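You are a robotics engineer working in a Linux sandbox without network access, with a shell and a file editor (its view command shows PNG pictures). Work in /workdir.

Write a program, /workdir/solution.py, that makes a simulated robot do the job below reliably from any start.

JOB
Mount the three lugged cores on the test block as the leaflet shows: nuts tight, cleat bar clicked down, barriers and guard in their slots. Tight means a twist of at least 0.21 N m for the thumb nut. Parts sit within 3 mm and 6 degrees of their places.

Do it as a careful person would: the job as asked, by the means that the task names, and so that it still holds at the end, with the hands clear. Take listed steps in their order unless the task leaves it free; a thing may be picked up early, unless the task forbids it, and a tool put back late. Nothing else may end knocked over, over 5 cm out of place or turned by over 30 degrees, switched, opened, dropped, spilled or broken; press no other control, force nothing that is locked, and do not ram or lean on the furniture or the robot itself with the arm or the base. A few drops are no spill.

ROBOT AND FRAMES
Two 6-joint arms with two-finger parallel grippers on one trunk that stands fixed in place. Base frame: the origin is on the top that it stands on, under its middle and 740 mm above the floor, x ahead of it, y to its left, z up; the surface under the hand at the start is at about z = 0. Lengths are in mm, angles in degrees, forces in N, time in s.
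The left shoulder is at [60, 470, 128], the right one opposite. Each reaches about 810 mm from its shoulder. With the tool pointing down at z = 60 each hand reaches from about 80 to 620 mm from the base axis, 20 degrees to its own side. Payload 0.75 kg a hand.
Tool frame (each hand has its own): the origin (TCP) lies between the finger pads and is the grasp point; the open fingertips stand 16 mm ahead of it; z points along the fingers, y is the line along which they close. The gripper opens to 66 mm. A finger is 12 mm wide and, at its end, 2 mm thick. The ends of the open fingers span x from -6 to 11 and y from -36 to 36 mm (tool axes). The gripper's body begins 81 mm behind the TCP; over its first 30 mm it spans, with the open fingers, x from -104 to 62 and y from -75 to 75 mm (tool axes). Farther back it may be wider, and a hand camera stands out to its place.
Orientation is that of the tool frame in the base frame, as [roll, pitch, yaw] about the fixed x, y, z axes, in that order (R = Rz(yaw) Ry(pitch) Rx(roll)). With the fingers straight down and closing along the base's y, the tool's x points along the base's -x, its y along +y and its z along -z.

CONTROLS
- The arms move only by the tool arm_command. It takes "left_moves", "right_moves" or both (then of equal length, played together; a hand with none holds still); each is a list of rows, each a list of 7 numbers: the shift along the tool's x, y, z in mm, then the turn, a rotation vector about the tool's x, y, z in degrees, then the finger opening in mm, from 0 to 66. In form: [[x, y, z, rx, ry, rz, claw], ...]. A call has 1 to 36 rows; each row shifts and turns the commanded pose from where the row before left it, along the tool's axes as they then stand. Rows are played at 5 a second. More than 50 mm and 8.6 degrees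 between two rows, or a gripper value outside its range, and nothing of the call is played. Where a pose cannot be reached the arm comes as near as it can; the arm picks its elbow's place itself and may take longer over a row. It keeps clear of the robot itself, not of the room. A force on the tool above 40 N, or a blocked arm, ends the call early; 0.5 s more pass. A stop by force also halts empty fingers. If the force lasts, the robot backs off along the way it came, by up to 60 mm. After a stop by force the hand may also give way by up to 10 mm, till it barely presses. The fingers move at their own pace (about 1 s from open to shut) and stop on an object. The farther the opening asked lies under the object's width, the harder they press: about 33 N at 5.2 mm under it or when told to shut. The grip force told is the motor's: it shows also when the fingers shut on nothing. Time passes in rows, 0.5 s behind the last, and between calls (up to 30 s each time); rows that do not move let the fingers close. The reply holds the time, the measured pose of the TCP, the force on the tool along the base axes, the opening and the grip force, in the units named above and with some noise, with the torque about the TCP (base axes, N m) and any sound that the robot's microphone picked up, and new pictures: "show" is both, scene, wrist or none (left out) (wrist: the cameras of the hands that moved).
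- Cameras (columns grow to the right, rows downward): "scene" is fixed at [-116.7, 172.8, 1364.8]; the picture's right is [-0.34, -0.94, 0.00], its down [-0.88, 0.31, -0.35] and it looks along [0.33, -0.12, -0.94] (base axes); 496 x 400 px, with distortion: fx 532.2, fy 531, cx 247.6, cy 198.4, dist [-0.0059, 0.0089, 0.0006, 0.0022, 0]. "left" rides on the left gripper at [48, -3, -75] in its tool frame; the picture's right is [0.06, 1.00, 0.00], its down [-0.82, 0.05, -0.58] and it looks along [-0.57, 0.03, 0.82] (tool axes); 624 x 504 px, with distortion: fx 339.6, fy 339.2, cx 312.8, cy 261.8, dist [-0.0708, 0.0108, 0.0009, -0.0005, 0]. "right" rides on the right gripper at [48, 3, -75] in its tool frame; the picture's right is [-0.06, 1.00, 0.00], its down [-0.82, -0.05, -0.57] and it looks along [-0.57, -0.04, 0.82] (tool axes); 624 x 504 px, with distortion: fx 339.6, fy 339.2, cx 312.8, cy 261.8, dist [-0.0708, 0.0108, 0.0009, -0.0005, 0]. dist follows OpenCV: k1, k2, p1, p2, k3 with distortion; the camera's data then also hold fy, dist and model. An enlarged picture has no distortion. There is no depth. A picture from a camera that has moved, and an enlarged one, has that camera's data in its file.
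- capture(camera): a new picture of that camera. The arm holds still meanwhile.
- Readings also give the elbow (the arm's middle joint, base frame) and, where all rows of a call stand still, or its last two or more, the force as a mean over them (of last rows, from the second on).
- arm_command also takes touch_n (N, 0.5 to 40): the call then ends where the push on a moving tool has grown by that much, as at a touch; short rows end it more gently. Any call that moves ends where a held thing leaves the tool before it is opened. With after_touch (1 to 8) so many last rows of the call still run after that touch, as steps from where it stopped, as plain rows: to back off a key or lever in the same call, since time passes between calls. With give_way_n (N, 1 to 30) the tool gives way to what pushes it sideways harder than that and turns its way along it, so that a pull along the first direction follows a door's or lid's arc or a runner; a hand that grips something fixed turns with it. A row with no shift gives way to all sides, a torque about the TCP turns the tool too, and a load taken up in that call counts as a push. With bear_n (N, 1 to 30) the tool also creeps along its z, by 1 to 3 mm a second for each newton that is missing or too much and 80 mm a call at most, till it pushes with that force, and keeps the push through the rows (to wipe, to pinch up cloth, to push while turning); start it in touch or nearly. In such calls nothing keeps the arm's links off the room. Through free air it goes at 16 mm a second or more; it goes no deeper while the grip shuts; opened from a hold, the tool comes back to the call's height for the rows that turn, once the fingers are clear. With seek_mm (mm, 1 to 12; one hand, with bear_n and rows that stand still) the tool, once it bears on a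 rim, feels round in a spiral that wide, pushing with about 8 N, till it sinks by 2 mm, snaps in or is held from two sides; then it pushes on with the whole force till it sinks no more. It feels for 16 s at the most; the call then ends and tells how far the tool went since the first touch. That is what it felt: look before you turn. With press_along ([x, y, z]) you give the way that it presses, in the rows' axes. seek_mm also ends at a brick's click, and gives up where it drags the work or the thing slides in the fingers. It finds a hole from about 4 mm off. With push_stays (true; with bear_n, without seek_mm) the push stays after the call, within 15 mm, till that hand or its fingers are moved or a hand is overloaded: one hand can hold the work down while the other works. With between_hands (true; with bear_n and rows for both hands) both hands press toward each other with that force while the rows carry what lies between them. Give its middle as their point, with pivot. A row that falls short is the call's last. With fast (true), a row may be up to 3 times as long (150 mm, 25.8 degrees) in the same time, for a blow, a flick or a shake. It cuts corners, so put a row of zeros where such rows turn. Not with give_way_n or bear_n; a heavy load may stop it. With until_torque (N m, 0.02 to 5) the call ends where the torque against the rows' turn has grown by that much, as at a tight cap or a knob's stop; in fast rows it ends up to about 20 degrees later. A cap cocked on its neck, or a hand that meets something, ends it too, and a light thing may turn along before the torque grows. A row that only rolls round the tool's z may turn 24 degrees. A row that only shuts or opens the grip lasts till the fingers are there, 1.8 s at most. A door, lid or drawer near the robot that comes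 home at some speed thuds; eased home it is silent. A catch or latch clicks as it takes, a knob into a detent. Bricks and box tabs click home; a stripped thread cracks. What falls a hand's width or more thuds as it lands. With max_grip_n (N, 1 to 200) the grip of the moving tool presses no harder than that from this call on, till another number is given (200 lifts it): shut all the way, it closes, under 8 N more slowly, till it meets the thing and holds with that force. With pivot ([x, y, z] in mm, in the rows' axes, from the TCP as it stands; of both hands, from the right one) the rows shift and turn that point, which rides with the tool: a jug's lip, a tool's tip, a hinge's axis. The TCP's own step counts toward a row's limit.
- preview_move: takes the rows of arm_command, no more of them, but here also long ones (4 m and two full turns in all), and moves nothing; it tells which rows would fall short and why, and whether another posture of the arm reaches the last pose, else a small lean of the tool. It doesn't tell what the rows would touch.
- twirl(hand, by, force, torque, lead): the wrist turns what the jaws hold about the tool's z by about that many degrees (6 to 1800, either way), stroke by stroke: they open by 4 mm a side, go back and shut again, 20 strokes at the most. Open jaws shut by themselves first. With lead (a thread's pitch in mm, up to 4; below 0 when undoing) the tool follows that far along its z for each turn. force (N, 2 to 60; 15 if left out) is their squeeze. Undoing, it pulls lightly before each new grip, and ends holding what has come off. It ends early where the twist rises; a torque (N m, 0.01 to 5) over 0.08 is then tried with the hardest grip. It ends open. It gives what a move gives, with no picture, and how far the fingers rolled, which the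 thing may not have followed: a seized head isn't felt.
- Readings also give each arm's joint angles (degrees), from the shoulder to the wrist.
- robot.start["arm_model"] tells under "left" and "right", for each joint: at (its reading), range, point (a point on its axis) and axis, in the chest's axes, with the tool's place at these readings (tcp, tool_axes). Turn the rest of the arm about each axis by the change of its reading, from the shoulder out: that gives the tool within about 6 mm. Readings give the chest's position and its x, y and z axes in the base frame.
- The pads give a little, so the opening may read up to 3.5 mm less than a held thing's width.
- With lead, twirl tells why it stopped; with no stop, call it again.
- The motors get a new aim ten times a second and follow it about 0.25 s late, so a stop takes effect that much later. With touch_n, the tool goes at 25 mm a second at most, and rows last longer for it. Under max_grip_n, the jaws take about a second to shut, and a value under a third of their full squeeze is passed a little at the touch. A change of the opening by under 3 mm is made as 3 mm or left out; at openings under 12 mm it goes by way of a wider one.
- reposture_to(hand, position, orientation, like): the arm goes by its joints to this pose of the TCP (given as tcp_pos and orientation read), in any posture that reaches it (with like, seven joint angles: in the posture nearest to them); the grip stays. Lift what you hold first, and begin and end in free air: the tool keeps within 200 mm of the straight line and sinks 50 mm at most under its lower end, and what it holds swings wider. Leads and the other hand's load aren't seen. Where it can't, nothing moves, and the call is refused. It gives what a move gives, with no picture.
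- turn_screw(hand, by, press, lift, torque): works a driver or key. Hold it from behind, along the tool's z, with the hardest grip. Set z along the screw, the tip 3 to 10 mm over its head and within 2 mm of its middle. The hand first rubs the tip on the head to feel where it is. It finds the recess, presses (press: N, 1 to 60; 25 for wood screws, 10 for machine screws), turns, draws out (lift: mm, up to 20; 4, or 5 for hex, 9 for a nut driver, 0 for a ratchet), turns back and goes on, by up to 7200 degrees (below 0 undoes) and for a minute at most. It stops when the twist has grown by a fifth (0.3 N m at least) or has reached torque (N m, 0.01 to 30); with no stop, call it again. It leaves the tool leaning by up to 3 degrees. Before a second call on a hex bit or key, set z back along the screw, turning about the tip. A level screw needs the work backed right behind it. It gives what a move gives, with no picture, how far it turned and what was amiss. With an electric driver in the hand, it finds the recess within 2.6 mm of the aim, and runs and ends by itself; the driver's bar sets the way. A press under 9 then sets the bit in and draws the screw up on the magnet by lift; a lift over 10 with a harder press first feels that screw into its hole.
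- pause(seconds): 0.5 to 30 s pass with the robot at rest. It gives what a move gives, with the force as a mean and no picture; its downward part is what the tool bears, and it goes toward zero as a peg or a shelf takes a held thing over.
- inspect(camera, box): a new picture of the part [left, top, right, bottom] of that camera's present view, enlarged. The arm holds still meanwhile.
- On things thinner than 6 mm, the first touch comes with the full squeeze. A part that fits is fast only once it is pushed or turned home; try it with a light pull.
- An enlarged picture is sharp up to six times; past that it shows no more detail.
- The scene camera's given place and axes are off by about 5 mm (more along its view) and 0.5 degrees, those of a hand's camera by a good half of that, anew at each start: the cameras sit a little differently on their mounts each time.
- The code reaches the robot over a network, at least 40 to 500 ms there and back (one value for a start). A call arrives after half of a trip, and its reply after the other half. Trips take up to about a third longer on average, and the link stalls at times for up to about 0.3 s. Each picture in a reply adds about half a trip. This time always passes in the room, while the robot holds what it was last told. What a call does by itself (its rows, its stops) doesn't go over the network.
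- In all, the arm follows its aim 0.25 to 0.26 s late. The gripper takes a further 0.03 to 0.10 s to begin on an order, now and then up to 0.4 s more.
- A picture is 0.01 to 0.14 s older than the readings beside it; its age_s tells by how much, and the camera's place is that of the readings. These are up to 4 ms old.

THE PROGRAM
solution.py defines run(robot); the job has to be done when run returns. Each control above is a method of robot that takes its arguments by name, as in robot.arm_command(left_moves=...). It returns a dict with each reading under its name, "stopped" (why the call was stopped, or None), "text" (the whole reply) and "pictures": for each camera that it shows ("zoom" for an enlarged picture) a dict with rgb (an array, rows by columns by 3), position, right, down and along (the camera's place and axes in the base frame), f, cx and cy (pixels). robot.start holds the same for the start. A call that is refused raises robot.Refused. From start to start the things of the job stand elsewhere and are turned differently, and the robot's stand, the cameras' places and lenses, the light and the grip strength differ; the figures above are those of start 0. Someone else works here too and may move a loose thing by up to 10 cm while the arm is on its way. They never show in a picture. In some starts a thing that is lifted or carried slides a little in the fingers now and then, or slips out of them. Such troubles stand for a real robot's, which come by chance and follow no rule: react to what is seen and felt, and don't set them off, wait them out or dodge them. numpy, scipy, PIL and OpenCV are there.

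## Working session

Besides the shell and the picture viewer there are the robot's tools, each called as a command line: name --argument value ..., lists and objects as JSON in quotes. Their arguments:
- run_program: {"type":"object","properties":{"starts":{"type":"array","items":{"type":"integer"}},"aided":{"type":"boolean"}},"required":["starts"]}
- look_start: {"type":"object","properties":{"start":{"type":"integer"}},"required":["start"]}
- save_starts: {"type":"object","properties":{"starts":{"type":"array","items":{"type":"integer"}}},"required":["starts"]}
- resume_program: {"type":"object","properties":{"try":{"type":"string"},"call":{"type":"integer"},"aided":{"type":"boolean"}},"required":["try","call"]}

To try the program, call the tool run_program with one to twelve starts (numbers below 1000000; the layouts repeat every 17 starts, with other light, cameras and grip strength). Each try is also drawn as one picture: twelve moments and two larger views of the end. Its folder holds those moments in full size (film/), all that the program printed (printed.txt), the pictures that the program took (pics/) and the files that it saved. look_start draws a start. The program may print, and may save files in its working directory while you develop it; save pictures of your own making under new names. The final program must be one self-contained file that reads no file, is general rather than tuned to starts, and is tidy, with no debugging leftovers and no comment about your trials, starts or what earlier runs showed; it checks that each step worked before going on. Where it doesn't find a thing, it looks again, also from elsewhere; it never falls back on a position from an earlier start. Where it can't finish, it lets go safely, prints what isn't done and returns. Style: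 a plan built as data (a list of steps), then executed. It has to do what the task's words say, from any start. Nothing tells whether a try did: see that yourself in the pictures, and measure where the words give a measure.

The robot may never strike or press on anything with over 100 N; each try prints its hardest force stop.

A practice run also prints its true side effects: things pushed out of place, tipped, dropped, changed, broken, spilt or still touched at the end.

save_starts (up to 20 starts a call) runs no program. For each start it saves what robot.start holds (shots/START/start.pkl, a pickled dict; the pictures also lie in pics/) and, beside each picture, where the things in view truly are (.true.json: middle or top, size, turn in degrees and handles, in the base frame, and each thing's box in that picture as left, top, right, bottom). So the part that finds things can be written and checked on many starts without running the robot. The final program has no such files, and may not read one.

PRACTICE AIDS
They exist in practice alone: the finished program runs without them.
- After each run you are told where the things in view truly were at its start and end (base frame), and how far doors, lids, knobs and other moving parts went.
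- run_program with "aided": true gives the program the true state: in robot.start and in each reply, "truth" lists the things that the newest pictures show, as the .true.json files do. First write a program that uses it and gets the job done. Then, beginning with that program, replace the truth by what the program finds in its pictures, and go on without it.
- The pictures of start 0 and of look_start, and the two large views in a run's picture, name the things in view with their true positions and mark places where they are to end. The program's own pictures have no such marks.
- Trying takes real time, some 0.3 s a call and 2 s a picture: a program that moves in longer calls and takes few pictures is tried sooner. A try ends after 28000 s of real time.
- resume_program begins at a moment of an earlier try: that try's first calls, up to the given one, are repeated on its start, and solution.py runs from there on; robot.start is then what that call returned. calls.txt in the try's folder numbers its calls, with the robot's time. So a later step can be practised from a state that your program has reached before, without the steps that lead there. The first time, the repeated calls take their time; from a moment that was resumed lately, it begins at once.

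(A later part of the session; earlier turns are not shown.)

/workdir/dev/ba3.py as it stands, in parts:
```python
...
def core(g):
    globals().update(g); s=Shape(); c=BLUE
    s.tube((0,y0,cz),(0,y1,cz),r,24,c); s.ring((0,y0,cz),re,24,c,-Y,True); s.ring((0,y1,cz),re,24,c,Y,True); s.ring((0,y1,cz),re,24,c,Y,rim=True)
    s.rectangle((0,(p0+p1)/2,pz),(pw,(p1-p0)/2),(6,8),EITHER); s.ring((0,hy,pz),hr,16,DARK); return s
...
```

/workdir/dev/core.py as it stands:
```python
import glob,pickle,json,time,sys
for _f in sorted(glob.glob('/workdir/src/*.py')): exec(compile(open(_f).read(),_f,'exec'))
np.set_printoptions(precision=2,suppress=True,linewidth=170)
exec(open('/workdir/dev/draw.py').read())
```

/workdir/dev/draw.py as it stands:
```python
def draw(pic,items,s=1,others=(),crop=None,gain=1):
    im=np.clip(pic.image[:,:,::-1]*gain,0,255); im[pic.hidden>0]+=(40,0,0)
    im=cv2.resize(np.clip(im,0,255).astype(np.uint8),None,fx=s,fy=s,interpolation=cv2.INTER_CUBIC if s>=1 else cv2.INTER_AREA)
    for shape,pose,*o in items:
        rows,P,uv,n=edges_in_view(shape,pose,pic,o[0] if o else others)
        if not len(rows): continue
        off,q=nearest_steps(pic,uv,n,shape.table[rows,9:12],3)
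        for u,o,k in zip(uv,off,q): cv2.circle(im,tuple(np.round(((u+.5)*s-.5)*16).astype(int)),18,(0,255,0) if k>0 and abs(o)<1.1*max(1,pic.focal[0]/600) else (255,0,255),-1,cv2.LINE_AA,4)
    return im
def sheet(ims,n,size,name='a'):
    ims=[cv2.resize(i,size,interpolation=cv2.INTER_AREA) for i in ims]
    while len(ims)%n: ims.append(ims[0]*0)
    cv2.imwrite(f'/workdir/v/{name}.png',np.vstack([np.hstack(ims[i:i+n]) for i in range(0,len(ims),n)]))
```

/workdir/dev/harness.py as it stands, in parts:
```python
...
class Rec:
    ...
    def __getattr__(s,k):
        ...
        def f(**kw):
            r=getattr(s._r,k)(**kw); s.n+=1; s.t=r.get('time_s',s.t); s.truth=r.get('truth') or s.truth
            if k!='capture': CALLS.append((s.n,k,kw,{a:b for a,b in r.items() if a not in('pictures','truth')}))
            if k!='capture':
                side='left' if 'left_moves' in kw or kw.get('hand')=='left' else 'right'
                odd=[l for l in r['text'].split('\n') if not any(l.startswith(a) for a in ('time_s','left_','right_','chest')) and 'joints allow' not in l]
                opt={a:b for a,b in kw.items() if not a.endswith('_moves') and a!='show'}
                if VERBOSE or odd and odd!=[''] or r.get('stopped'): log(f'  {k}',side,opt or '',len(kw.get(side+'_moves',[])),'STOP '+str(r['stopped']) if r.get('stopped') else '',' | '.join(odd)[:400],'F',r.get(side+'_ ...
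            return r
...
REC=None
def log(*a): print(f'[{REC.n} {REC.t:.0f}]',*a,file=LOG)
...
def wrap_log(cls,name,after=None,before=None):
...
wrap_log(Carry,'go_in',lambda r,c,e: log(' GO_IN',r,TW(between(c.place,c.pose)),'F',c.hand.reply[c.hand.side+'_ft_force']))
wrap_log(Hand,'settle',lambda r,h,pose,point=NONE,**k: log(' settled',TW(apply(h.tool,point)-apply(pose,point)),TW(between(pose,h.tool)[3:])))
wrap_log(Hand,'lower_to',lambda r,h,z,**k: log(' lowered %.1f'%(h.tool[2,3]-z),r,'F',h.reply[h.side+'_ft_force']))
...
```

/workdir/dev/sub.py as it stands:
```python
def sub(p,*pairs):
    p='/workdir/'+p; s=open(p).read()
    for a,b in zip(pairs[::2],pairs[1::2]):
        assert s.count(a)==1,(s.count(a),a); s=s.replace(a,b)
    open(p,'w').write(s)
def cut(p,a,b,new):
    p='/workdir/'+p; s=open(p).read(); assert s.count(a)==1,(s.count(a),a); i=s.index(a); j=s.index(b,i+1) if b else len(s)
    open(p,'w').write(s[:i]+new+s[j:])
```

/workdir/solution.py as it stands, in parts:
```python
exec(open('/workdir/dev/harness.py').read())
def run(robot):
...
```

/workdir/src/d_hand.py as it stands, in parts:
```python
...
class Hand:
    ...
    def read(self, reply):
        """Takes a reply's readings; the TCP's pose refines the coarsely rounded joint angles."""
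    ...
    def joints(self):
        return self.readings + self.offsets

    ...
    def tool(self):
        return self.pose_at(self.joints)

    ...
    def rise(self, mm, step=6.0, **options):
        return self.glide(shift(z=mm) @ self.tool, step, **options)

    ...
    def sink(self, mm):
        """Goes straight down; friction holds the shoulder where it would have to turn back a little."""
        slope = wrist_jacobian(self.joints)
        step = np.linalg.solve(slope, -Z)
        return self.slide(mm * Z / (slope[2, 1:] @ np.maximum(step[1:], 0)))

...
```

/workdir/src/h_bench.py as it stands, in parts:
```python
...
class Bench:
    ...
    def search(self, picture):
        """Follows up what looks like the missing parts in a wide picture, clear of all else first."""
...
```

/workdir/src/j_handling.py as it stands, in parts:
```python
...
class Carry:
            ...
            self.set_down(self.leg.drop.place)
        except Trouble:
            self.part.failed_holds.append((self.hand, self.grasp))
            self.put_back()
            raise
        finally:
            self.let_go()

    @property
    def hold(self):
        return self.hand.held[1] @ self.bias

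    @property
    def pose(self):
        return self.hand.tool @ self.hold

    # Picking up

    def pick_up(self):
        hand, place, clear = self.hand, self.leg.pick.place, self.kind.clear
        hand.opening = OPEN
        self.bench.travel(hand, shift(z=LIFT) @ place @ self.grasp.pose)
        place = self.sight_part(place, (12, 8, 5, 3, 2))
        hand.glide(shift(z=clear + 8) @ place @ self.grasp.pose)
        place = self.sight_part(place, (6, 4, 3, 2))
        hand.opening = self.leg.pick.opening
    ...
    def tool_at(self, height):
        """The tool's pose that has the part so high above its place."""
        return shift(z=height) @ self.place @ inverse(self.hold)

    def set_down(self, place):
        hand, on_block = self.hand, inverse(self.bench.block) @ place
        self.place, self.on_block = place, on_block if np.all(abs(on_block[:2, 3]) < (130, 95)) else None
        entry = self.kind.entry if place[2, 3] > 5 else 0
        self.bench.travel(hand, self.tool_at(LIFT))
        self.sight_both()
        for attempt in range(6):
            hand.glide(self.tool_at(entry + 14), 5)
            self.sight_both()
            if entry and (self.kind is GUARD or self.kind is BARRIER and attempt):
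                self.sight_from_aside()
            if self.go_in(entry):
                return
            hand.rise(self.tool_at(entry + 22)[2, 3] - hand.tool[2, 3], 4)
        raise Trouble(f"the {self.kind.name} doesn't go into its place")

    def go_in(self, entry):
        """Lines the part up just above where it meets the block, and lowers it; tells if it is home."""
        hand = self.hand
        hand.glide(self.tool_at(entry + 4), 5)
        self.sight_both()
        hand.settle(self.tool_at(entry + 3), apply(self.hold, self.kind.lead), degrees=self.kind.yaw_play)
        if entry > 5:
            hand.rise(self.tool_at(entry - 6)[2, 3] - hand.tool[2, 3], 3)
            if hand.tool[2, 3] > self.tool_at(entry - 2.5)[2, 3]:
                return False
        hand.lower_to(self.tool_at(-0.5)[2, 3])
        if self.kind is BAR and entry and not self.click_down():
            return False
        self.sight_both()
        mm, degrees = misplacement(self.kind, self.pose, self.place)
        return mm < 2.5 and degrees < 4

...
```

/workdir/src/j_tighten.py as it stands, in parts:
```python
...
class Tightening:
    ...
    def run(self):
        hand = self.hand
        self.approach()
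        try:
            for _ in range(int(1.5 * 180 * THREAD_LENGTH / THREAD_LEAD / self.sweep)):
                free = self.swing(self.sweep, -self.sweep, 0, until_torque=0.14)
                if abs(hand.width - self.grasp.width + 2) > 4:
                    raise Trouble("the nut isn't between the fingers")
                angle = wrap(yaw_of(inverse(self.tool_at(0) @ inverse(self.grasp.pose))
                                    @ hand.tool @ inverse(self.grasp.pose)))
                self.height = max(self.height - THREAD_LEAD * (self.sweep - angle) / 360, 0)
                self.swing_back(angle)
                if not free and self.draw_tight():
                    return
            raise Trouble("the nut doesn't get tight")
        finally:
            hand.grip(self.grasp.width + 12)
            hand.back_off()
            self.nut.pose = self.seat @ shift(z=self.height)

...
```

```bash
cd /workdir; cut -d']' -f2- runs/032_start8/log.txt | grep -v settled | cut -c1-300
```

```text
 at [54.99 48.18 35.18 -0.04 96.99 40.13] [381.4  -11.34 118.58]
     F(-0.4 -0.8 -0.4 -0.0 0.1 -0.1) s(0.0 0.1 -1.0)
         down (0.6 0.1 -4.8) (-0.2 0.4 -15.8) (0.2 0.4 -0.1)
     F(-0.4 0.3 -1.4 -0.0 0.1 0.1) s(0.8 0.3 0.6) s(0.2 0.2 -2.3) s(0.3 0.3 0.2)
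         down (0.4 0.3 -4.2) (-1.1 0.5 -15.0) (0.5 0.6 0.1)
     F(-1.5 0.7 -4.9 0.5 0.2 0.2) s(0.2 0.1 -0.7)
         down (0.1 0.1 -5.5) (0.8 -0.0 -11.0) (0.6 0.2 0.2)
     F(-0.8 -1.0 -1.6 0.3 0.1 0.0) s(0.5 0.1 0.0)
         down (0.8 0.1 -5.7) (0.1 0.2 -15.7) (0.6 0.4 0.0)
     F(-1.0 -0.6 -3.9 0.2 0.2 -0.1) s(0.6 -0.1 -1.2) s(1.0 -0.0 2.1) s(-0.5 0.4 -3.9) s(0.2 0.4 -0.2)
         down (0.5 0.3 -3.8) (-0.9 0.4 -15.3) (0.6 0.7 -0.1)
     F(3.3 -1.0 4.3 -0.7 -0.8 0.4) F(0.3 0.7 0.4 -0.1 -0.0 -0.1) s(-0.9 1.2 -3.0) s(0.2 -0.1 0.7)
         down (0.2 0.3 -6.1) (-0.0 0.2 -15.4) (0.1 0.2 -0.1)
     F(0.0 -1.6 -2.2 0.1 -0.1 0.2) s(-1.4 -0.4 -1.4) s(1.4 -0.6 2.0) s(0.7 0.2 -2.4) s(-0.7 -0.7 -3.8) s(0.2 -0.1 1.5) s(-0.9 0.6 -3.4) s(-0.0 -0.2 2.8) s(0.5 -0.7 1.4)
         down (0.4 -0.3 -5.1) (-0.3 -0.0 -15.6) (0.7 0.6 0.2)
     F(-2.4 -0.0 -5.1 0.5 0.3 -0.2) s(2.4 0.2 3.1) s(-1.4 -0.3 -13.2) F(0.3 0.5 0.4 -0.2 0.1 0.3) s(-0.1 -0.4 -0.9)
         down (-0.3 0.3 -8.0) (-0.0 0.5 -14.1) (0.2 0.5 0.3)
 at [ 55.18  29.89  62.57  -0.2   87.58 -49.97] [346.48 -59.36 145.78]
     F(1.0 2.2 -2.8 -0.1 -0.4 -0.2) s(-0.5 2.3 -2.6) s(0.1 -0.6 0.0) s(-0.1 0.5 -1.7) s(-0.4 -0.8 -1.4) s(0.1 0.1 -0.1)
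         down (0.0 0.1 -5.5) (0.6 1.4 -14.8) (-0.4 -0.1 -0.3)
     F(-0.6 -2.0 -5.1 -0.3 0.5 0.2) s(0.5 -1.2 -1.6) s(0.7 -0.3 -0.3) s(-0.4 0.9 -2.7) s(0.3 -0.4 -0.2)
         down (-0.7 0.0 -8.1) (-0.1 0.4 -16.9) (-0.3 0.6 -0.0)
     F(1.2 -0.9 0.6 0.4 0.0 0.2) s(-0.1 -1.7 -1.2) s(-0.6 -0.8 -1.2) s(0.4 -0.5 0.4)
         down (0.4 0.1 -6.7) (0.1 0.2 -15.4) (0.3 0.0 0.2)
     F(-0.5 -0.8 -2.9 -0.2 0.3 0.1) s(0.2 -0.2 -2.4) s(0.5 0.1 -0.0)
         down (0.4 0.2 -6.4) (0.6 0.5 -14.9) (0.0 0.2 0.0)
     F(-0.0 1.2 -0.0 0.1 -0.5 0.1) s(0.2 0.1 -0.9)
         down (0.4 0.8 -5.7) (0.3 1.3 -15.8) (0.1 -0.5 0.0)
     F(0.1 -0.7 -0.9 0.1 0.3 -0.3) s(-0.0 -0.6 -1.9) s(-0.5 0.2 -1.2)
         down (-0.0 0.3 -6.1) (0.3 0.3 -15.0) (0.1 0.2 -0.3)
     F(0.0 1.1 -1.8 -0.1 -0.2 -0.2) s(-0.1 -0.3 -0.9)
         down (-0.5 -0.1 -7.1) (0.8 0.1 -16.4) (-0.0 -0.3 -0.2)
     F(0.5 -0.4 1.4 0.3 -0.3 0.0) s(0.5 -1.1 0.2) s(-1.0 0.3 -2.2) s(0.4 0.6 1.1) s(0.5 0.0 0.1)
         down (0.0 0.2 -6.7) (-0.3 0.1 -15.6) (-0.1 -0.1 0.0)
 at [ 40.17   5.33 100.18  10.09  59.53 100.12] [ 368.03 -170.55  150.49]
     F(0.5 -0.5 0.4 -0.1 -0.2 0.3) s(0.0 -0.8 -0.4) s(0.4 0.5 -0.1)
         down (0.4 0.0 -7.0) (-0.6 -0.3 -16.4) (-0.1 -0.4 0.6)
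     F(0.6 0.2 0.5 -0.0 0.1 -0.0) s(0.6 0.5 0.1) s(0.0 -0.5 -0.5)
         down (-0.4 -0.5 -6.5) (-0.6 -0.6 -16.1) (0.0 0.1 0.5)
     F(0.2 -0.1 -0.9 -0.3 -0.0 0.0) s(-0.0 0.1 -0.7)
         down (0.1 0.7 -6.6) (0.4 0.8 -16.2) (0.1 0.0 0.4)
     F(0.7 -1.7 0.0 -0.4 -0.3 -0.2) s(0.3 -0.7 -0.1) s(0.2 -0.6 -0.2)
         down (-0.1 -0.5 -6.5) (-0.1 -0.4 -16.7) (-0.2 -0.2 0.3)
     F(0.8 0.1 0.8 -0.2 0.1 0.1) s(-0.1 0.1 -0.7)
         down (0.7 -0.5 -5.6) (0.1 -0.2 -16.1) (-0.3 -0.0 0.6)
     F(0.6 -0.2 0.8 0.1 0.1 0.5) F(-0.0 -0.4 -1.7 -0.1 -0.2 -0.1) s(0.4 -0.9 -0.7) s(-0.1 0.4 -1.2)
         down (-0.2 0.0 -4.7) (-0.4 -0.0 -15.4) (-0.0 -0.4 0.6)
     F(0.1 0.9 0.7 -0.2 -0.1 -0.1) s(0.2 -0.8 -0.0) s(-0.9 -0.5 -1.3) s(0.1 0.5 0.4)
         down (0.1 -0.0 -5.2) (-0.0 0.9 -15.3) (-0.2 -0.1 0.2)
     F(0.6 2.4 1.5 -0.0 0.5 -0.5) F(-0.4 -0.3 -0.7 0.1 -0.2 -0.1) s(-0.3 -0.2 -0.2)
         down (-0.6 0.3 -6.9) (-0.2 -0.3 -17.0) (0.1 -0.4 0.3)
```

```bash
cd /workdir; cat > /tmp/e.py <<'E'
exec(open('/workdir/dev/sub.py').read())
sub('src/j_handling.py','''            hand.rise(self.tool_at(entry - 6)[2, 3] - hand.tool[2, 3], 3)
            if hand.tool[2, 3] > self.tool_at(entry - 2.5)[2, 3]:
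                return False
''','''            hand.sink(self.height - entry + 5)
            if self.height > entry - 2.5:
                hand.sink(3)
            if self.height > entry - 2:
                return False
''','''    # Picking up
''','''    @property
    def height(self):
        return self.hand.tool[2, 3] - self.tool_at(0)[2, 3]

    # Picking up
''','hand.rise(self.tool_at(entry + 22)[2, 3] - hand.tool[2, 3], 4)','hand.rise(entry + 22 - self.height, 4)')
sub('dev/harness.py',"wrap_log(Hand,'settle',lambda r,h,pose,point=NONE,**k: log(' settled',","N0=[0]\nwrap_log(Hand,'settle',before=lambda *a,**k: N0.__setitem__(0,REC.n),after=lambda r,h,pose,point=NONE,**k: log(' settled',REC.n-N0[0],'el %.0f'%h.joints[2],")
E
python3 /tmp/e.py; echo "exec(open('/workdir/dev/harness.py').read())" > solution.py; ls runs/025_start8 runs/032_start8; cat dev/lg.sh; python3 -c "
exec(open('/workdir/dev/core.py').read())"
```

```text
runs/025_start8:
calls.pkl
calls.txt
film
film.png
fits.pkl
log.txt
moves.pkl
p
pics
printed.txt
solution.py
state_6.pkl
state_7.pkl
state_8.pkl
state_9.pkl

runs/032_start8:
calls.pkl
calls.txt
film
film.png
fits.pkl
log.txt
moves.pkl
p
pics
printed.txt
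solution.py
#!/bin/bash
# lg.sh RUN_START [from-regex] : condensed log
d=$(ls -d /workdir/runs/${1/_/*_start} | tail -1)
sed -n "/${2:-.}/,\$p" $d/log.txt | grep -v " cal \| spot\| hold \|    block (\| part (\|settled\|lowered\|STATE" | sed "s/, 'press_along': \[[^]]*\]//; s/the commanded pose is now the measured one.*//" | cut -c1-${W:-190}
```

run_program --starts '[1,8,2,5]'

```text
start 1: the program ran to its end; ended at 1685 s after 613 calls; force stops 0; side effects: none; picture: runs/033_start1/film.png
truly, at the start (base frame, mm): lugged core middle [102.0, 179.0, 9.0], turned -82.0 degrees; lugged core middle [292.0, 276.0, 9.0], turned -86.0 degrees; lugged core middle [121.0, 293.0, 9.0], turned -63.0 degrees; phase barrier middle [278.0, -183.0, 42.0], turned -88.0 degrees; phase barrier middle [279.0, -243.0, 42.0], turned -88.0 degrees; terminal guard middle [423.0, 463.0, 47.0], turned 59.0 degrees; thumb nut middle [467.0, 117.0, 9.0], turned -100.0 degrees; thumb nut middle [427.0, -89.0, 9.0], turned 95.0 degrees; thumb nut middle [201.0, -169.0, 9.0], turned 95.0 degrees; cleat bar middle [461.0, -264.0, 12.0], turned 173.0 degrees; slotted plywood holder middle [278.0, -213.0, 13.0], turned -88.0 degrees; leaflet middle [620.0, 109.0, 133.0], turned -89.0 degrees
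truly, at the end (base frame, mm): lugged core middle [256.0, 49.0, 41.0], turned -90.0 degrees; lugged core middle [256.0, -26.0, 41.0], turned -90.0 degrees; lugged core middle [257.0, 125.0, 41.0], turned -90.0 degrees; phase barrier middle [320.0, 87.0, 42.0], turned 90.0 degrees; phase barrier middle [320.0, 13.0, 42.0], turned -90.0 degrees; terminal guard middle [321.0, 49.0, 59.0], turned -90.0 degrees; thumb nut middle [320.0, 125.0, 45.0], turned 21.0 degrees; thumb nut middle [320.0, 50.0, 45.0], turned 51.0 degrees; thumb nut middle [320.0, -25.0, 45.0], turned 109.0 degrees; cleat bar middle [215.0, 50.0, 63.0], turned -90.0 degrees; slotted plywood holder middle [278.0, -213.0, 13.0], turned -88.0 degrees

start 8: the program ran to its end; ended at 1797 s after 679 calls; force stops 0; side effects: none; picture: runs/033_start8/film.png
truly, at the start (base frame, mm): lugged core middle [370.0, 201.0, 9.0], turned -75.0 degrees; lugged core middle [332.0, 270.0, 9.0], turned -95.0 degrees; lugged core middle [207.0, 412.0, 9.0], turned 133.0 degrees; phase barrier middle [286.0, -214.0, 42.0], turned -110.0 degrees; phase barrier middle [266.0, -270.0, 42.0], turned -110.0 degrees; terminal guard middle [495.0, 391.0, 47.0], turned 74.0 degrees; thumb nut middle [204.0, -11.0, 9.0], turned 15.0 degrees; thumb nut middle [162.0, -244.0, 9.0], turned -93.0 degrees; thumb nut middle [172.0, -149.0, 9.0], turned 83.0 degrees; cleat bar middle [481.0, -97.0, 12.0], turned 71.0 degrees; slotted plywood holder middle [276.0, -242.0, 13.0], turned -110.0 degrees; leaflet middle [665.0, -6.0, 133.0], turned -89.0 degrees
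truly, at the end (base frame, mm): lugged core middle [306.0, -1.0, 41.0], turned -90.0 degrees; lugged core middle [306.0, -76.0, 41.0], turned -90.0 degrees; lugged core middle [306.0, 74.0, 41.0], turned -90.0 degrees; phase barrier middle [370.0, 38.0, 42.0], turned 90.0 degrees; phase barrier middle [370.0, -37.0, 42.0], turned -90.0 degrees; terminal guard middle [371.0, 0.0, 59.0], turned -90.0 degrees; thumb nut middle [370.0, 75.0, 45.0], turned -12.0 degrees; thumb nut middle [370.0, -75.0, 45.0], turned -112.0 degrees; thumb nut middle [370.0, 0.0, 45.0], turned -24.0 degrees; cleat bar middle [265.0, 0.0, 63.0], turned 90.0 degrees; slotted plywood holder middle [276.0, -242.0, 13.0], turned -111.0 degrees

start 2: the program ran to its end; ended at 2262 s after 1007 calls; force stops 1, the hardest at 40 N; side effects: none; picture: runs/033_start2/film.png
truly, at the start (base frame, mm): lugged core middle [127.0, 154.0, 9.0], turned -88.0 degrees; lugged core middle [375.0, 256.0, 9.0], turned -90.0 degrees; lugged core middle [330.0, 444.0, 9.0], turned -110.0 degrees; phase barrier middle [346.0, -190.0, 42.0], turned -92.0 degrees; phase barrier middle [343.0, -250.0, 42.0], turned -92.0 degrees; terminal guard middle [588.0, 395.0, 47.0], turned -141.0 degrees; thumb nut middle [315.0, -120.0, 9.0], turned 155.0 degrees; thumb nut middle [302.0, -317.0, 9.0], turned -147.0 degrees; thumb nut middle [230.0, -318.0, 9.0], turned 112.0 degrees; cleat bar middle [444.0, -233.0, 12.0], turned 94.0 degrees; slotted plywood holder middle [345.0, -220.0, 13.0], turned -92.0 degrees; leaflet middle [670.0, 36.0, 133.0], turned -89.0 degrees
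truly, at the end (base frame, mm): lugged core middle [306.0, 49.0, 41.0], turned -90.0 degrees; lugged core middle [307.0, -25.0, 41.0], turned -90.0 degrees; lugged core middle [306.0, 124.0, 41.0], turned -90.0 degrees; phase barrier middle [346.0, -190.0, 42.0], turned -92.0 degrees; phase barrier middle [343.0, -250.0, 42.0], turned -92.0 degrees; terminal guard middle [588.0, 395.0, 47.0], turned -141.0 degrees; thumb nut middle [370.0, 125.0, 45.0], turned -149.0 degrees; thumb nut middle [370.0, 50.0, 45.0], turned 124.0 degrees; thumb nut middle [370.0, -25.0, 45.0], turned 41.0 degrees; cleat bar middle [444.0, -233.0, 12.0], turned 94.0 degrees; slotted plywood holder middle [345.0, -220.0, 13.0], turned -92.0 degrees
Stopped: the thumb nut wasn't found. Not done: thumb nut tight on the blue core; cleat bar clicked down; barrier between red and yellow; barrier between yellow and blue; guard in its slots.

start 5: the program ran to its end; ended at 1882 s after 678 calls; force stops 0; side effects: none; picture: runs/033_start5/film.png
truly, at the start (base frame, mm): lugged core middle [308.0, 343.0, 9.0], turned 93.0 degrees; lugged core middle [245.0, 414.0, 9.0], turned -87.0 degrees; lugged core middle [206.0, 521.0, 9.0], turned -28.0 degrees; phase barrier middle [258.0, -72.0, 42.0], turned -77.0 degrees; phase barrier middle [271.0, -130.0, 42.0], turned -77.0 degrees; terminal guard middle [465.0, 565.0, 47.0], turned -10.0 degrees; thumb nut middle [288.0, -206.0, 9.0], turned -70.0 degrees; thumb nut middle [106.0, -94.0, 9.0], turned 140.0 degrees; thumb nut middle [176.0, -145.0, 9.0], turned 93.0 degrees; cleat bar middle [449.0, 144.0, 12.0], turned 113.0 degrees; slotted plywood holder middle [264.0, -101.0, 13.0], turned -77.0 degrees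; leaflet middle [634.0, 180.0, 133.0], turned -90.0 degrees
truly, at the end (base frame, mm): lugged core middle [256.0, 149.0, 41.0], turned -90.0 degrees; lugged core middle [256.0, 75.0, 41.0], turned -91.0 degrees; lugged core middle [258.0, 224.0, 41.0], turned -90.0 degrees; phase barrier middle [320.0, 188.0, 42.0], turned -90.0 degrees; phase barrier middle [320.0, 112.0, 42.0], turned 90.0 degrees; terminal guard middle [320.0, 150.0, 59.0], turned -90.0 degrees; thumb nut middle [320.0, 75.0, 45.0], turned -116.0 degrees; thumb nut middle [320.0, 225.0, 45.0], turned -84.0 degrees; thumb nut middle [320.0, 150.0, 45.0], turned 80.0 degrees; cleat bar middle [215.0, 150.0, 63.0], turned 90.0 degrees
```

```bash
cd /workdir; cat > dev/sm.py <<'E'
"""sm.py RUN : one line per step"""
import sys,glob,re
for d in sorted(glob.glob(f'/workdir/runs/{sys.argv[1].replace("_","*_start")}'+('' if '_' in sys.argv[1] else '_start*')),key=lambda s:int(s.split('start')[-1])):
    out=[];cur=''
    for l in open(d+'/log.txt'):
        n,t=re.match(r'\[(\d+) (\d+)\]',l).groups() if l[0]=='[' else ('','')
        b=l.split(']',1)[-1].strip()
        if b.startswith('STEP'):
            nm=b.split()[1] if 'nut' not in b else 'nut'; out.append(f'|{nm[:4]}@{n}')
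        elif b.startswith('PICK'): out.append(('L' if ' left ' in b else 'R')+('r' if 'RELAY' in b else ''))
        elif b.startswith('GO_IN'): out[-1]+='+' if 'True' in b else '-'
        elif b.startswith('TIGHTEN'): out.append('T')
        elif b.startswith('TROUBLE'): out.append(f'<{n}:'+b.split(':',1)[1].strip()[:44]+'>')
        elif b.startswith('CHECK'):
            v=[float(x) for x in re.search(r'\((.*?)\)',b).group(1).split()]
            if 'nut' not in b and (max(map(abs,v[:3]))>1.9 or max(map(abs,v[3:]))>2.5): out.append('chk'+re.search(r'\(.*?\)',b).group(0))
        elif 'STOP' in b and 'until_torque' not in b: out.append(f'[STOP{n}]')
        elif 'heard' in b and 'snap' not in b: out.append(f'[{n} '+b[b.index('heard'):][:20]+']')
        elif b.startswith('Traceback'): out.append('CRASH')
    print(d.split('/')[-1],' '.join(out)[:int(sys.argv[2]) if len(sys.argv)>2 else 900])
E
python3 dev/sm.py 033; dev/lg.sh 033_2 "STEP thumb nut tight on the blue" | head -40
```

```text
033_start1 |red@30 L+ |yell@117 L+ |blue@149 L+ |nut@179 L+ T |nut@275 R+ T |nut@377 R+ T |clea@473 R+ |barr@509 R+ |barr@541 R+ |guar@576 L+
033_start2 |red@31 L+ |yell@89 L+ |blue@127 L+ |nut@168 L+ T |nut@283 R- [STOP331] <331:the right arm can't get there>+ |nut@349 R+ T |nut@475 R--+ <531:the thumb nut doesn't sit in its place> |nut@531 L <543:the thumb nut is no longer where it was> |nut@544 L+ <587:the thumb nut doesn't sit in its place> |nut@587 <670:the thumb nut wasn't found> |nut@670 <751:the thumb nut wasn't found> |nut@751 <836:the thumb nut wasn't found> |nut@836 <915:the thumb nut wasn't found> |nut@915 <1006:the thumb nut wasn't found>
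033_start5 |red@30 L+ |yell@88 L+ |blue@123 L+ |nut@154 L <158:the thumb nut is no longer where it was> |nut@159 L <166:the thumb nut is no longer where it was> |nut@167 L+ T |nut@266 Rr+ L [STOP315] <315:the thumb nut slipped out of the fingers> |nut@317 L+ T |nut@424 R+ T |clea@524 L+ |barr@557 L+ |barr@587 Rr+ L+ |guar@645 L+
033_start8 |red@30 L+ |yell@86 L+ |blue@117 L--+ <180:the left arm can't reach that far> |blue@180 L-+ |nut@235 L+ T |nut@344 R+ T |nut@439 R+ T |clea@533 R+ |barr@568 R+ |barr@607 R+ |guar@641 L+
[475 1135] STEP thumb nut tight on the blue core
[476 1141]   arm_command left  21  stops so far: 1, the hardest at 40 N F [6.1, -0.3, 4.4] T [0.1, -0.12, -0.09] w 66.0
[477 1141] PICK thumb nut right grasp (1.0 0.0 23.0 0.0 180.0 0.0) cost 0.0 0.2 open 51 51 (228.0 -316.6 -0.5 | 48.0 t0.3) -> (368.3 -24.0 43.0 | 14.7 t0.0) 
[478 1147]   arm_command right  17  stops so far: 1, the hardest at 40 N F [1.3, -0.4, 3.3] T [-0.14, 0.02, -0.04] w 66.0
[480 1149]   arm_command right  5  stops so far: 1, the hardest at 40 N F [-0.9, 1.7, 3.7] T [-0.1, 0.04, 0.0] w 66.0
[482 1151]   arm_command right  3  stops so far: 1, the hardest at 40 N F [0.5, 1.1, 4.4] T [-0.11, 0.03, -0.09] w 51.0
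[483 1152]   arm_command right  5  stops so far: 1, the hardest at 40 N F [1.6, -0.8, 3.0] T [-0.09, 0.04, 0.19] w 51.0
[484 1154]   arm_command right  5  stops so far: 1, the hardest at 40 N F [1.5, 0.0, 4.1] T [-0.07, 0.07, 0.17] w 51.0
[485 1156]   arm_command right  7  stops so far: 1, the hardest at 40 N F [1.8, 0.3, 3.7] T [-0.04, 0.1, 0.1] w 51.0
[486 1158]   arm_command right  3  stops so far: 1, the hardest at 40 N F [0.7, 2.5, 4.0] T [-0.08, 0.03, -0.08] w 26.0
[487 1159]   arm_command right  3  stops so far: 1, the hardest at 40 N F [0.4, 0.4, -6.6] T [0.0, -0.12, 0.0] w 26.0
[488 1162]   arm_command right  10  stops so far: 1, the hardest at 40 N F [0.4, -0.5, -6.3] T [0.04, -0.09, -0.06] w 26.0
[490 1168]   arm_command right  26  stops so far: 1, the hardest at 40 N F [-10.8, -16.0, -4.3] T [0.02, -0.12, -0.04] w 26.0
[492 1171]   arm_command right  9  stops so far: 1, the hardest at 40 N F [0.3, 1.2, 2.4] T [-0.03, 0.11, 0.12] w 26.0
[494 1174]   arm_command right  7  stops so far: 1, the hardest at 40 N F [10.3, 15.1, -2.0] T [-0.08, 0.15, 0.07] w 26.0
[496 1176]   arm_command right  5  stops so far: 1, the hardest at 40 N F [1.3, 0.6, 2.9] T [-0.1, -0.01, 0.15] w 26.0
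[497 1177]   arm_command right  5  stops so far: 1, the hardest at 40 N F [2.5, 1.7, 2.5] T [-0.14, 0.04, 0.15] w 26.0
[498 1179]   arm_command right  5  stops so far: 1, the hardest at 40 N F [1.9, 0.9, 2.7] T [-0.13, 0.0, 0.1] w 26.0
[499 1181]   arm_command right  5  stops so far: 1, the hardest at 40 N F [1.6, 1.4, 1.9] T [-0.14, 0.01, 0.14] w 26.0
[500 1182]   arm_command right  3  stops so far: 1, the hardest at 40 N F [-1.3, -3.7, 3.9] T [0.1, -0.04, 0.11] w 26.0
[501 1182]  GO_IN False (1.1 -0.1 0.3 -0.5 -6.3 -0.2) F [-1.3, -3.7, 3.9]
[502 1184]   arm_command right  8  stops so far: 1, the hardest at 40 N F [2.8, 2.5, -5.2] T [0.1, -0.02, -0.02] w 26.0
[503 1187]   arm_command right  7  stops so far: 1, the hardest at 40 N F [-12.1, -15.6, -2.2] T [0.04, -0.14, -0.14] w 26.0
[505 1188]   arm_command right  3  stops so far: 1, the hardest at 40 N F [14.0, 18.5, -0.2] T [-0.14, 0.0, -0.1] w 26.0
[507 1190]   arm_command right  5  stops so far: 1, the hardest at 40 N F [-5.4, -8.1, -0.4] T [0.07, -0.08, 0.13] w 26.0
[508 1192]   arm_command right  5  stops so far: 1, the hardest at 40 N F [5.8, 6.3, 3.3] T [0.0, 0.08, 0.1] w 26.0
[509 1194]   arm_command right  5  stops so far: 1, the hardest at 40 N F [1.4, 0.0, 2.3] T [-0.11, 0.04, 0.11] w 26.0
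[510 1195]   arm_command right  5  stops so far: 1, the hardest at 40 N F [4.1, 3.7, 0.5] T [-0.03, 0.1, 0.15] w 26.1
[511 1197]   arm_command right  5  stops so far: 1, the hardest at 40 N F [7.4, 9.2, 1.2] T [-0.07, -0.02, 0.15] w 26.1
[512 1198]   arm_command right  5  stops so far: 1, the hardest at 40 N F [3.5, 4.9, 3.0] T [-0.12, 0.03, 0.16] w 26.0
[513 1200]   arm_command right  5  stops so far: 1, the hardest at 40 N F [4.6, 6.0, 1.6] T [-0.15, -0.03, 0.13] w 26.0
[514 1202]   arm_command right  3  stops so far: 1, the hardest at 40 N F [7.6, 9.5, 3.0] T [-0.19, 0.08, 0.14] w 26.0
[515 1202]   arm_command right  2  stops so far: 1, the hardest at 40 N F [5.8, 7.5, 4.1] T [-0.2, 0.12, 0.11] w 26.0
[516 1202]  GO_IN False (-0.8 -0.3 -1.0 -0.1 17.2 -0.1) F [5.8, 7.5, 4.1]
[517 1206]   arm_command right  8  stops so far: 1, the hardest at 40 N F [3.3, 2.2, -5.0] T [0.05, -0.14, 0.07] w 26.0
[518 1209]   arm_command right  15  stops so far: 1, the hardest at 40 N F [8.8, 15.0, -2.0] T [-0.12, 0.14, 0.1] w 26.0
[520 1212]   arm_command right  7  stops so far: 1, the hardest at 40 N F [-9.6, -12.7, -1.3] T [0.04, -0.1, -0.11] w 26.0
[522 1214]   arm_command right  5  stops so far: 1, the hardest at 40 N F [1.3, -0.8, 2.8] T [-0.07, 0.1, 0.13] w 26.0
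[523 1216]   arm_command right  5  stops so far: 1, the hardest at 40 N F [3.4, 2.7, 2.4] T [-0.08, 0.08, 0.1] w 26.0
[524 1217]   arm_command right  5  stops so far: 1, the hardest at 40 N F [-1.7, -3.4, 1.2] T [0.0, 0.03, 0.16] w 26.0
```

```bash
cd /workdir; sed -i "s/and 'joints allow' not in l\]/and 'joints allow' not in l and 'stops so far' not in l]/" dev/harness.py
sed -i 's/grep -v " cal /grep -v "[0-9]  stops so far\\| cal /' dev/lg.sh
f(){ awk -F'[][ ]' -v a=$2 -v b=$3 '$2>=a && $2<=b' runs/$1/log.txt | grep -v "[0-9]  stops so far" | cut -c1-200; }; f 033_start2 283 349; echo; f 033_start2 477 590
cat > dev/rg.sh <<'E'
#!/bin/bash
d=$(ls -d /workdir/runs/${1/_/*_start} | tail -1)
awk -F'[][ ]' -v a=$2 -v b=$3 '$2>=a && $2<=b' $d/log.txt | grep -v "[0-9]  stops so far\|STATE" | sed "s/, 'press_along': \[[^]]*\]//; s/the commanded pose is now the measured one.*//" | cut -c1-${W:-170} | head -${N:-60}
E
chmod +x dev/rg.sh
```

```text
[283 670]  CHECK thumb nut (0.6 0.3 -1.2 0.6 -1.5 0.0) 84 90
[283 670] STATE 4
[283 670] STEP thumb nut tight on the yellow core
[285 675] PICK thumb nut right grasp (-2.8 0.0 22.7 0.0 160.0 0.0) cost 0.5 0.7 open 51 51 (300.1 -315.8 -0.7 | 92.8 t0.2) -> (368.7 51.0 43.0 | 14.7 t0.0) 
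[287 684]  part (0.1 0.3 -0.5 0.1 -0.2 0.0) 84 90
[289 686]  part (0.0 0.2 0.4 -0.0 -0.4 -0.0) 76 90
[295 696]  settled 5 el 137 (0.2 -0.5 0.2) (-0.5 0.2 0.0)
[297 699]  lowered 0.0 True F [1.3, -0.3, 4.5]
[301 705]  hold (0.1 0.1 -1.1 -0.1 -1.0 -0.2) px 1.6 52 62 w 26.9
[303 711]  hold (0.1 0.1 -1.1 -0.1 -1.0 -0.2) px 0.4 46 63 w 26.9
[303 711]    block (-0.8 -0.1 0.3 0.0 0.2 0.1) 206 268 part off (0.0 -0.6 54.3 -0.5 -0.2 -0.1)
[305 714]  hold (0.1 0.1 -1.1 -0.1 -1.0 -0.2) px 0.3 44 63 w 26.9
[305 714]    block (-0.9 -0.2 0.3 -0.0 0.2 0.0) 147 182 part off (1.8 -2.8 16.6 -0.0 0.2 -0.1)
[307 716]  hold (0.1 0.1 -1.1 -0.1 -1.0 -0.2) px 0.3 43 62 w 26.9
[307 716]    block (-0.8 -0.1 1.1 -0.0 0.2 0.1) 128 149 part off (2.1 -2.0 6.5 0.1 0.2 -0.4)
[318 735]  settled 11 el 47 (0.1 -0.5 1.0) (0.5 0.3 -0.4)
[320 737]  lowered 3.2 True F [-1.1, -2.0, 1.8]
[321 737]  hold (0.1 0.1 -1.1 -0.1 -1.0 -0.2) px 0.3 43 62 w 26.9
[321 737]    block (-0.5 -0.4 0.4 -0.0 0.1 0.1) 124 143 part off (0.7 0.7 3.4 -0.2 -0.0 0.2)
[321 737]  GO_IN False (0.7 0.7 3.4 -0.2 -0.0 0.2) F [-1.1, -2.0, 1.8]
[324 741]  hold (0.1 0.1 -1.1 -0.1 -1.0 -0.2) px 0.3 44 63 w 26.9
[324 741]    block (-0.7 -0.3 0.2 -0.1 0.1 0.1) 146 179 part off (0.3 -0.3 16.0 -0.0 -0.0 0.3)
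[326 743]  hold (0.1 0.1 -1.1 -0.1 -1.0 -0.2) px 0.4 40 62 w 26.9
[326 743]    block (-0.6 -0.3 0.3 -0.0 0.2 0.1) 127 150 part off (-0.9 -2.4 4.2 -0.4 0.5 -0.5)
[331 752]   arm_command right  5 STOP stopped in row 5 (right hand): the force on the tool passed its limit at 40 N (the readings are from after the stop); the commanded pose is now the measured one s
[331 752] TROUBLE in settle : the right arm can't get there
[333 758]  hold (0.7 0.2 -0.7 0.4 -5.4 -0.4) px 1.4 53 62 w 26.0
[333 758]    block  53 62 part off (0.3 1.1 52.2 -0.0 -4.2 0.0)
[335 761]  hold (0.7 0.2 -0.7 0.4 -5.4 -0.4) px 0.1 51 61 w 26.1
[335 761]    block  51 61 part off (-1.0 -1.5 17.0 -0.1 0.1 0.1)
[337 763]  hold (0.7 0.2 -0.7 0.4 -5.4 -0.4) px 0.2 50 61 w 26.1
[337 763]    block  50 61 part off (1.0 2.2 2.7 -0.0 0.0 0.1)
[344 775]  settled 7 el 136 (0.3 -0.7 -0.1) (-0.2 0.1 0.3)
[346 777]  lowered 0.4 True F [-0.1, -1.3, 5.6]
[347 777]  hold (0.7 0.2 -0.7 0.4 -5.4 -0.4) px 0.2 49 61 w 26.1
[347 777]    block  49 61 part off (1.0 -0.2 -0.1 0.0 -0.0 -0.5)
[347 777]  GO_IN True (1.0 -0.2 -0.1 0.0 -0.0 -0.5) F [-0.1, -1.3, 5.6]
[349 782] STEP thumb nut tight on the yellow core

[477 1141] PICK thumb nut right grasp (1.0 0.0 23.0 0.0 180.0 0.0) cost 0.0 0.2 open 51 51 (228.0 -316.6 -0.5 | 48.0 t0.3) -> (368.3 -24.0 43.0 | 14.7 t0.0) 
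[479 1147]  part (0.1 -0.1 -0.6 0.1 -0.1 0.0) 78 90
[481 1149]  part (-0.3 0.0 0.4 -0.1 -0.1 0.0) 79 90
[484 1154]  settled 2 el 142 (0.5 -0.0 0.8) (0.3 0.2 0.6)
[485 1156]  lowered -0.2 True F [1.8, 0.3, 3.7]
[489 1162]  hold (-1.5 0.1 -0.5 -0.2 -0.7 -0.5) px 0.3 44 62 w 26.0
[491 1168]  hold (-1.5 0.1 -0.5 -0.2 -0.7 -0.5) px 0.1 40 62 w 26.0
[491 1168]    block (-0.6 -0.1 0.3 0.0 0.1 0.0) 186 197 part off (-0.7 -0.2 54.8 -0.3 0.4 0.0)
[493 1171]  hold (-2.8 0.1 -1.0 -0.4 6.0 -0.5) px 14.8 13 71 w 26.0
[493 1171]    block (-0.5 -0.0 0.3 0.0 0.1 0.0) 131 136 part off (-0.3 -0.7 17.5 0.1 6.4 -0.0)
[495 1174]  hold (-1.4 0.1 -0.5 -0.3 -0.8 -0.6) px 1.7 47 62 w 26.0
[495 1174]    block (-0.6 0.1 0.4 0.0 0.1 0.0) 118 121 part off (2.3 0.4 4.8 -0.0 -6.4 0.1)
[499 1181]  settled 4 el 55 (-0.1 -0.1 -1.2) (-0.1 -0.0 0.2)
[500 1182]  lowered 0.2 True F [-1.3, -3.7, 3.9]
[501 1182]  hold (0.3 0.2 -0.9 0.2 -7.1 -0.6) px 1.9 42 60 w 26.0
[501 1182]    block (-0.5 0.2 0.1 0.1 0.1 0.1) 102 108 part off (1.1 -0.1 0.3 -0.5 -6.3 -0.2)
[501 1182]  GO_IN False (1.1 -0.1 0.3 -0.5 -6.3 -0.2) F [-1.3, -3.7, 3.9]
[504 1187]  hold (0.3 0.2 -0.9 0.2 -7.1 -0.6) px 0.3 40 60 w 26.0
[504 1187]    block (-0.6 0.3 0.1 0.1 0.1 0.0) 131 134 part off (0.7 -0.1 16.4 -0.0 0.1 0.1)
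[506 1188]  hold (0.3 0.2 -0.9 0.2 -7.1 -0.6) px 0.4 39 59 w 26.0
[506 1188]    block (-0.6 0.0 0.0 0.1 0.0 0.1) 111 113 part off (-1.5 -1.3 6.4 -0.0 0.3 -0.1)
[513 1200]  settled 7 el 46 (-0.1 -0.2 -1.2) (0.0 -0.0 0.0)
[515 1202]  lowered 1.1 True F [5.8, 7.5, 4.1]
[516 1202]  hold (-6.4 0.1 1.1 0.3 10.2 -0.6) px 23.1 8 69 w 26.0
[516 1202]    block (-0.6 0.1 0.1 0.1 0.1 0.1) 105 108 part off (-0.8 -0.3 -1.0 -0.1 17.2 -0.1)
[516 1202]  GO_IN False (-0.8 -0.3 -1.0 -0.1 17.2 -0.1) F [5.8, 7.5, 4.1]
[519 1209]  hold (-6.4 0.1 4.1 0.8 3.4 -0.7) px 1.0 43 66 w 26.0
[519 1209]    block (-0.6 0.1 0.2 0.0 0.1 0.0) 141 147 part off (0.8 1.8 12.8 -0.6 -6.3 0.1)
[521 1212]  hold (-6.4 0.1 4.1 0.8 3.4 -0.7) px 0.2 41 66 w 26.0
[521 1212]    block (-0.7 0.2 0.2 0.0 0.1 0.0) 127 131 part off (0.7 -0.1 7.8 0.4 -0.2 -0.0)
[524 1217]  settled 3 el 62 (0.2 0.1 0.1) (0.2 0.0 -0.1)
[526 1220]  lowered -0.3 True F [1.4, 1.2, 3.7]
[527 1220]  hold (-6.4 0.1 4.1 0.8 3.4 -0.7) px 27.2 12 54 w 26.0
[527 1220]    block (-0.7 0.2 0.3 0.0 0.1 0.0) 112 115 part off (0.3 0.4 -0.9 -0.1 -0.1 0.0)
[527 1220]  GO_IN True (0.3 0.4 -0.9 -0.1 -0.1 0.0) F [1.4, 1.2, 3.7]
[531 1227] TROUBLE in check : the thumb nut doesn't sit in its place
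[531 1227] STEP thumb nut tight on the blue core
[535 1237] spot thumb nut (369.6 -22.8 42.7 | 14.8 t1.0) -> None []
[537 1240] spot thumb nut (446.7 16.0 0.0 | 2.0 t0.0) -> (443.8 12.2 -0.7 | 6.1 t0.5) [(69, 90)]
[537 1240] PICK thumb nut left grasp (3.6 0.0 22.4 -0.0 -166.0 -0.0) cost 1.3 0.5 open 51 51 (443.8 12.2 -0.7 | 171.1 t0.5) -> (368.3 -24.0 43.0 | 164.7 t0.0) 
[541 1257]  part (-2.1 -4.1 -0.3 0.0 -0.3 5.2) 80 90
[543 1259] TROUBLE in sight_part : the thumb nut is no longer where it was
[544 1262] STEP thumb nut tight on the blue core
[549 1276] spot thumb nut (446.5 15.9 -0.9 | 176.3 t0.5) -> (443.1 20.1 -0.7 | -8.8 t0.4) [(65, 90)]
[549 1276] PICK thumb nut left grasp (2.5 0.0 22.8 -0.0 -172.0 -0.0) cost 1.0 0.7 open 51 51 (443.1 20.1 -0.7 | 171.2 t0.4) -> (368.3 -24.0 43.0 | 164.7 t0.0) 
[551 1285]  part (-4.4 3.5 -0.3 0.0 -0.3 3.3) 67 90
[553 1287]  part (-0.3 0.0 -0.3 0.2 -0.4 4.2) 67 90
[564 1305]  settled 10 el 42 (-0.8 -0.7 1.3) (0.1 0.1 -0.1)
[566 1308]  lowered 4.2 True F [-1.3, 0.2, 2.5]
[570 1314]  hold (-4.3 -0.3 8.2 0.4 -0.4 -0.2) px 17.4 9 79 w 26.7
[572 1317]  hold (-4.3 -0.3 8.2 0.4 -0.4 -0.2) px 0.1 44 72 w 26.7
[572 1317]    block (-0.2 0.0 -0.3 -0.1 -0.0 -0.0) 202 235 part off (-0.7 -0.3 53.1 -0.3 -0.1 0.4)
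[574 1320]  hold (-4.3 -0.3 8.2 0.4 -0.4 -0.2) px 0.2 46 73 w 26.7
[574 1320]    block (-0.1 -0.2 -0.2 -0.1 -0.1 -0.1) 180 201 part off (2.4 0.3 14.7 -0.5 -0.2 -0.0)
[576 1321]  hold (-4.3 -0.3 8.2 0.4 -0.4 -0.2) px 0.3 52 73 w 26.7
[576 1321]    block (-0.1 -0.2 -0.3 -0.1 -0.0 -0.0) 171 191 part off (2.2 1.2 6.6 0.2 -0.0 -0.2)
[580 1328]  settled 4 el 44 (-0.2 -0.6 -1.0) (0.0 -0.2 0.2)
[582 1331]  lowered 1.3 True F [4.5, -7.1, 1.8]
[583 1331]  hold (-4.3 -0.3 8.2 0.4 -0.4 -0.2) px 0.3 55 73 w 26.7
[583 1331]    block (-0.2 -0.1 0.3 -0.1 -0.1 -0.0) 162 181 part off (-0.3 0.3 0.1 -0.1 -0.2 -0.3)
[583 1331]  GO_IN True (-0.3 0.3 0.1 -0.1 -0.2 -0.3) F [4.5, -7.1, 1.8]
[587 1337] TROUBLE in check : the thumb nut doesn't sit in its place
[587 1337] STEP thumb nut tight on the blue core
```

```bash
cd /workdir; grep "^\[331 " runs/033_start2/log.txt | head -1 | cut -c200-600; cd dev; python3 show.py 033_2 493 501 516 527 531 553 583 587 n=4 s=0.8 && echo ok
```

```text
stops so far: 1, the hardest at 40 N | stopped in row 5 (right hand): the force on the tool passed its limit at 40 N (the readings are from after the stop); the commanded pose is now the measured one F [-4.9, -9.8, -2.5] T [0.13, 0.0, -0.08] w 26.0
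ok
```

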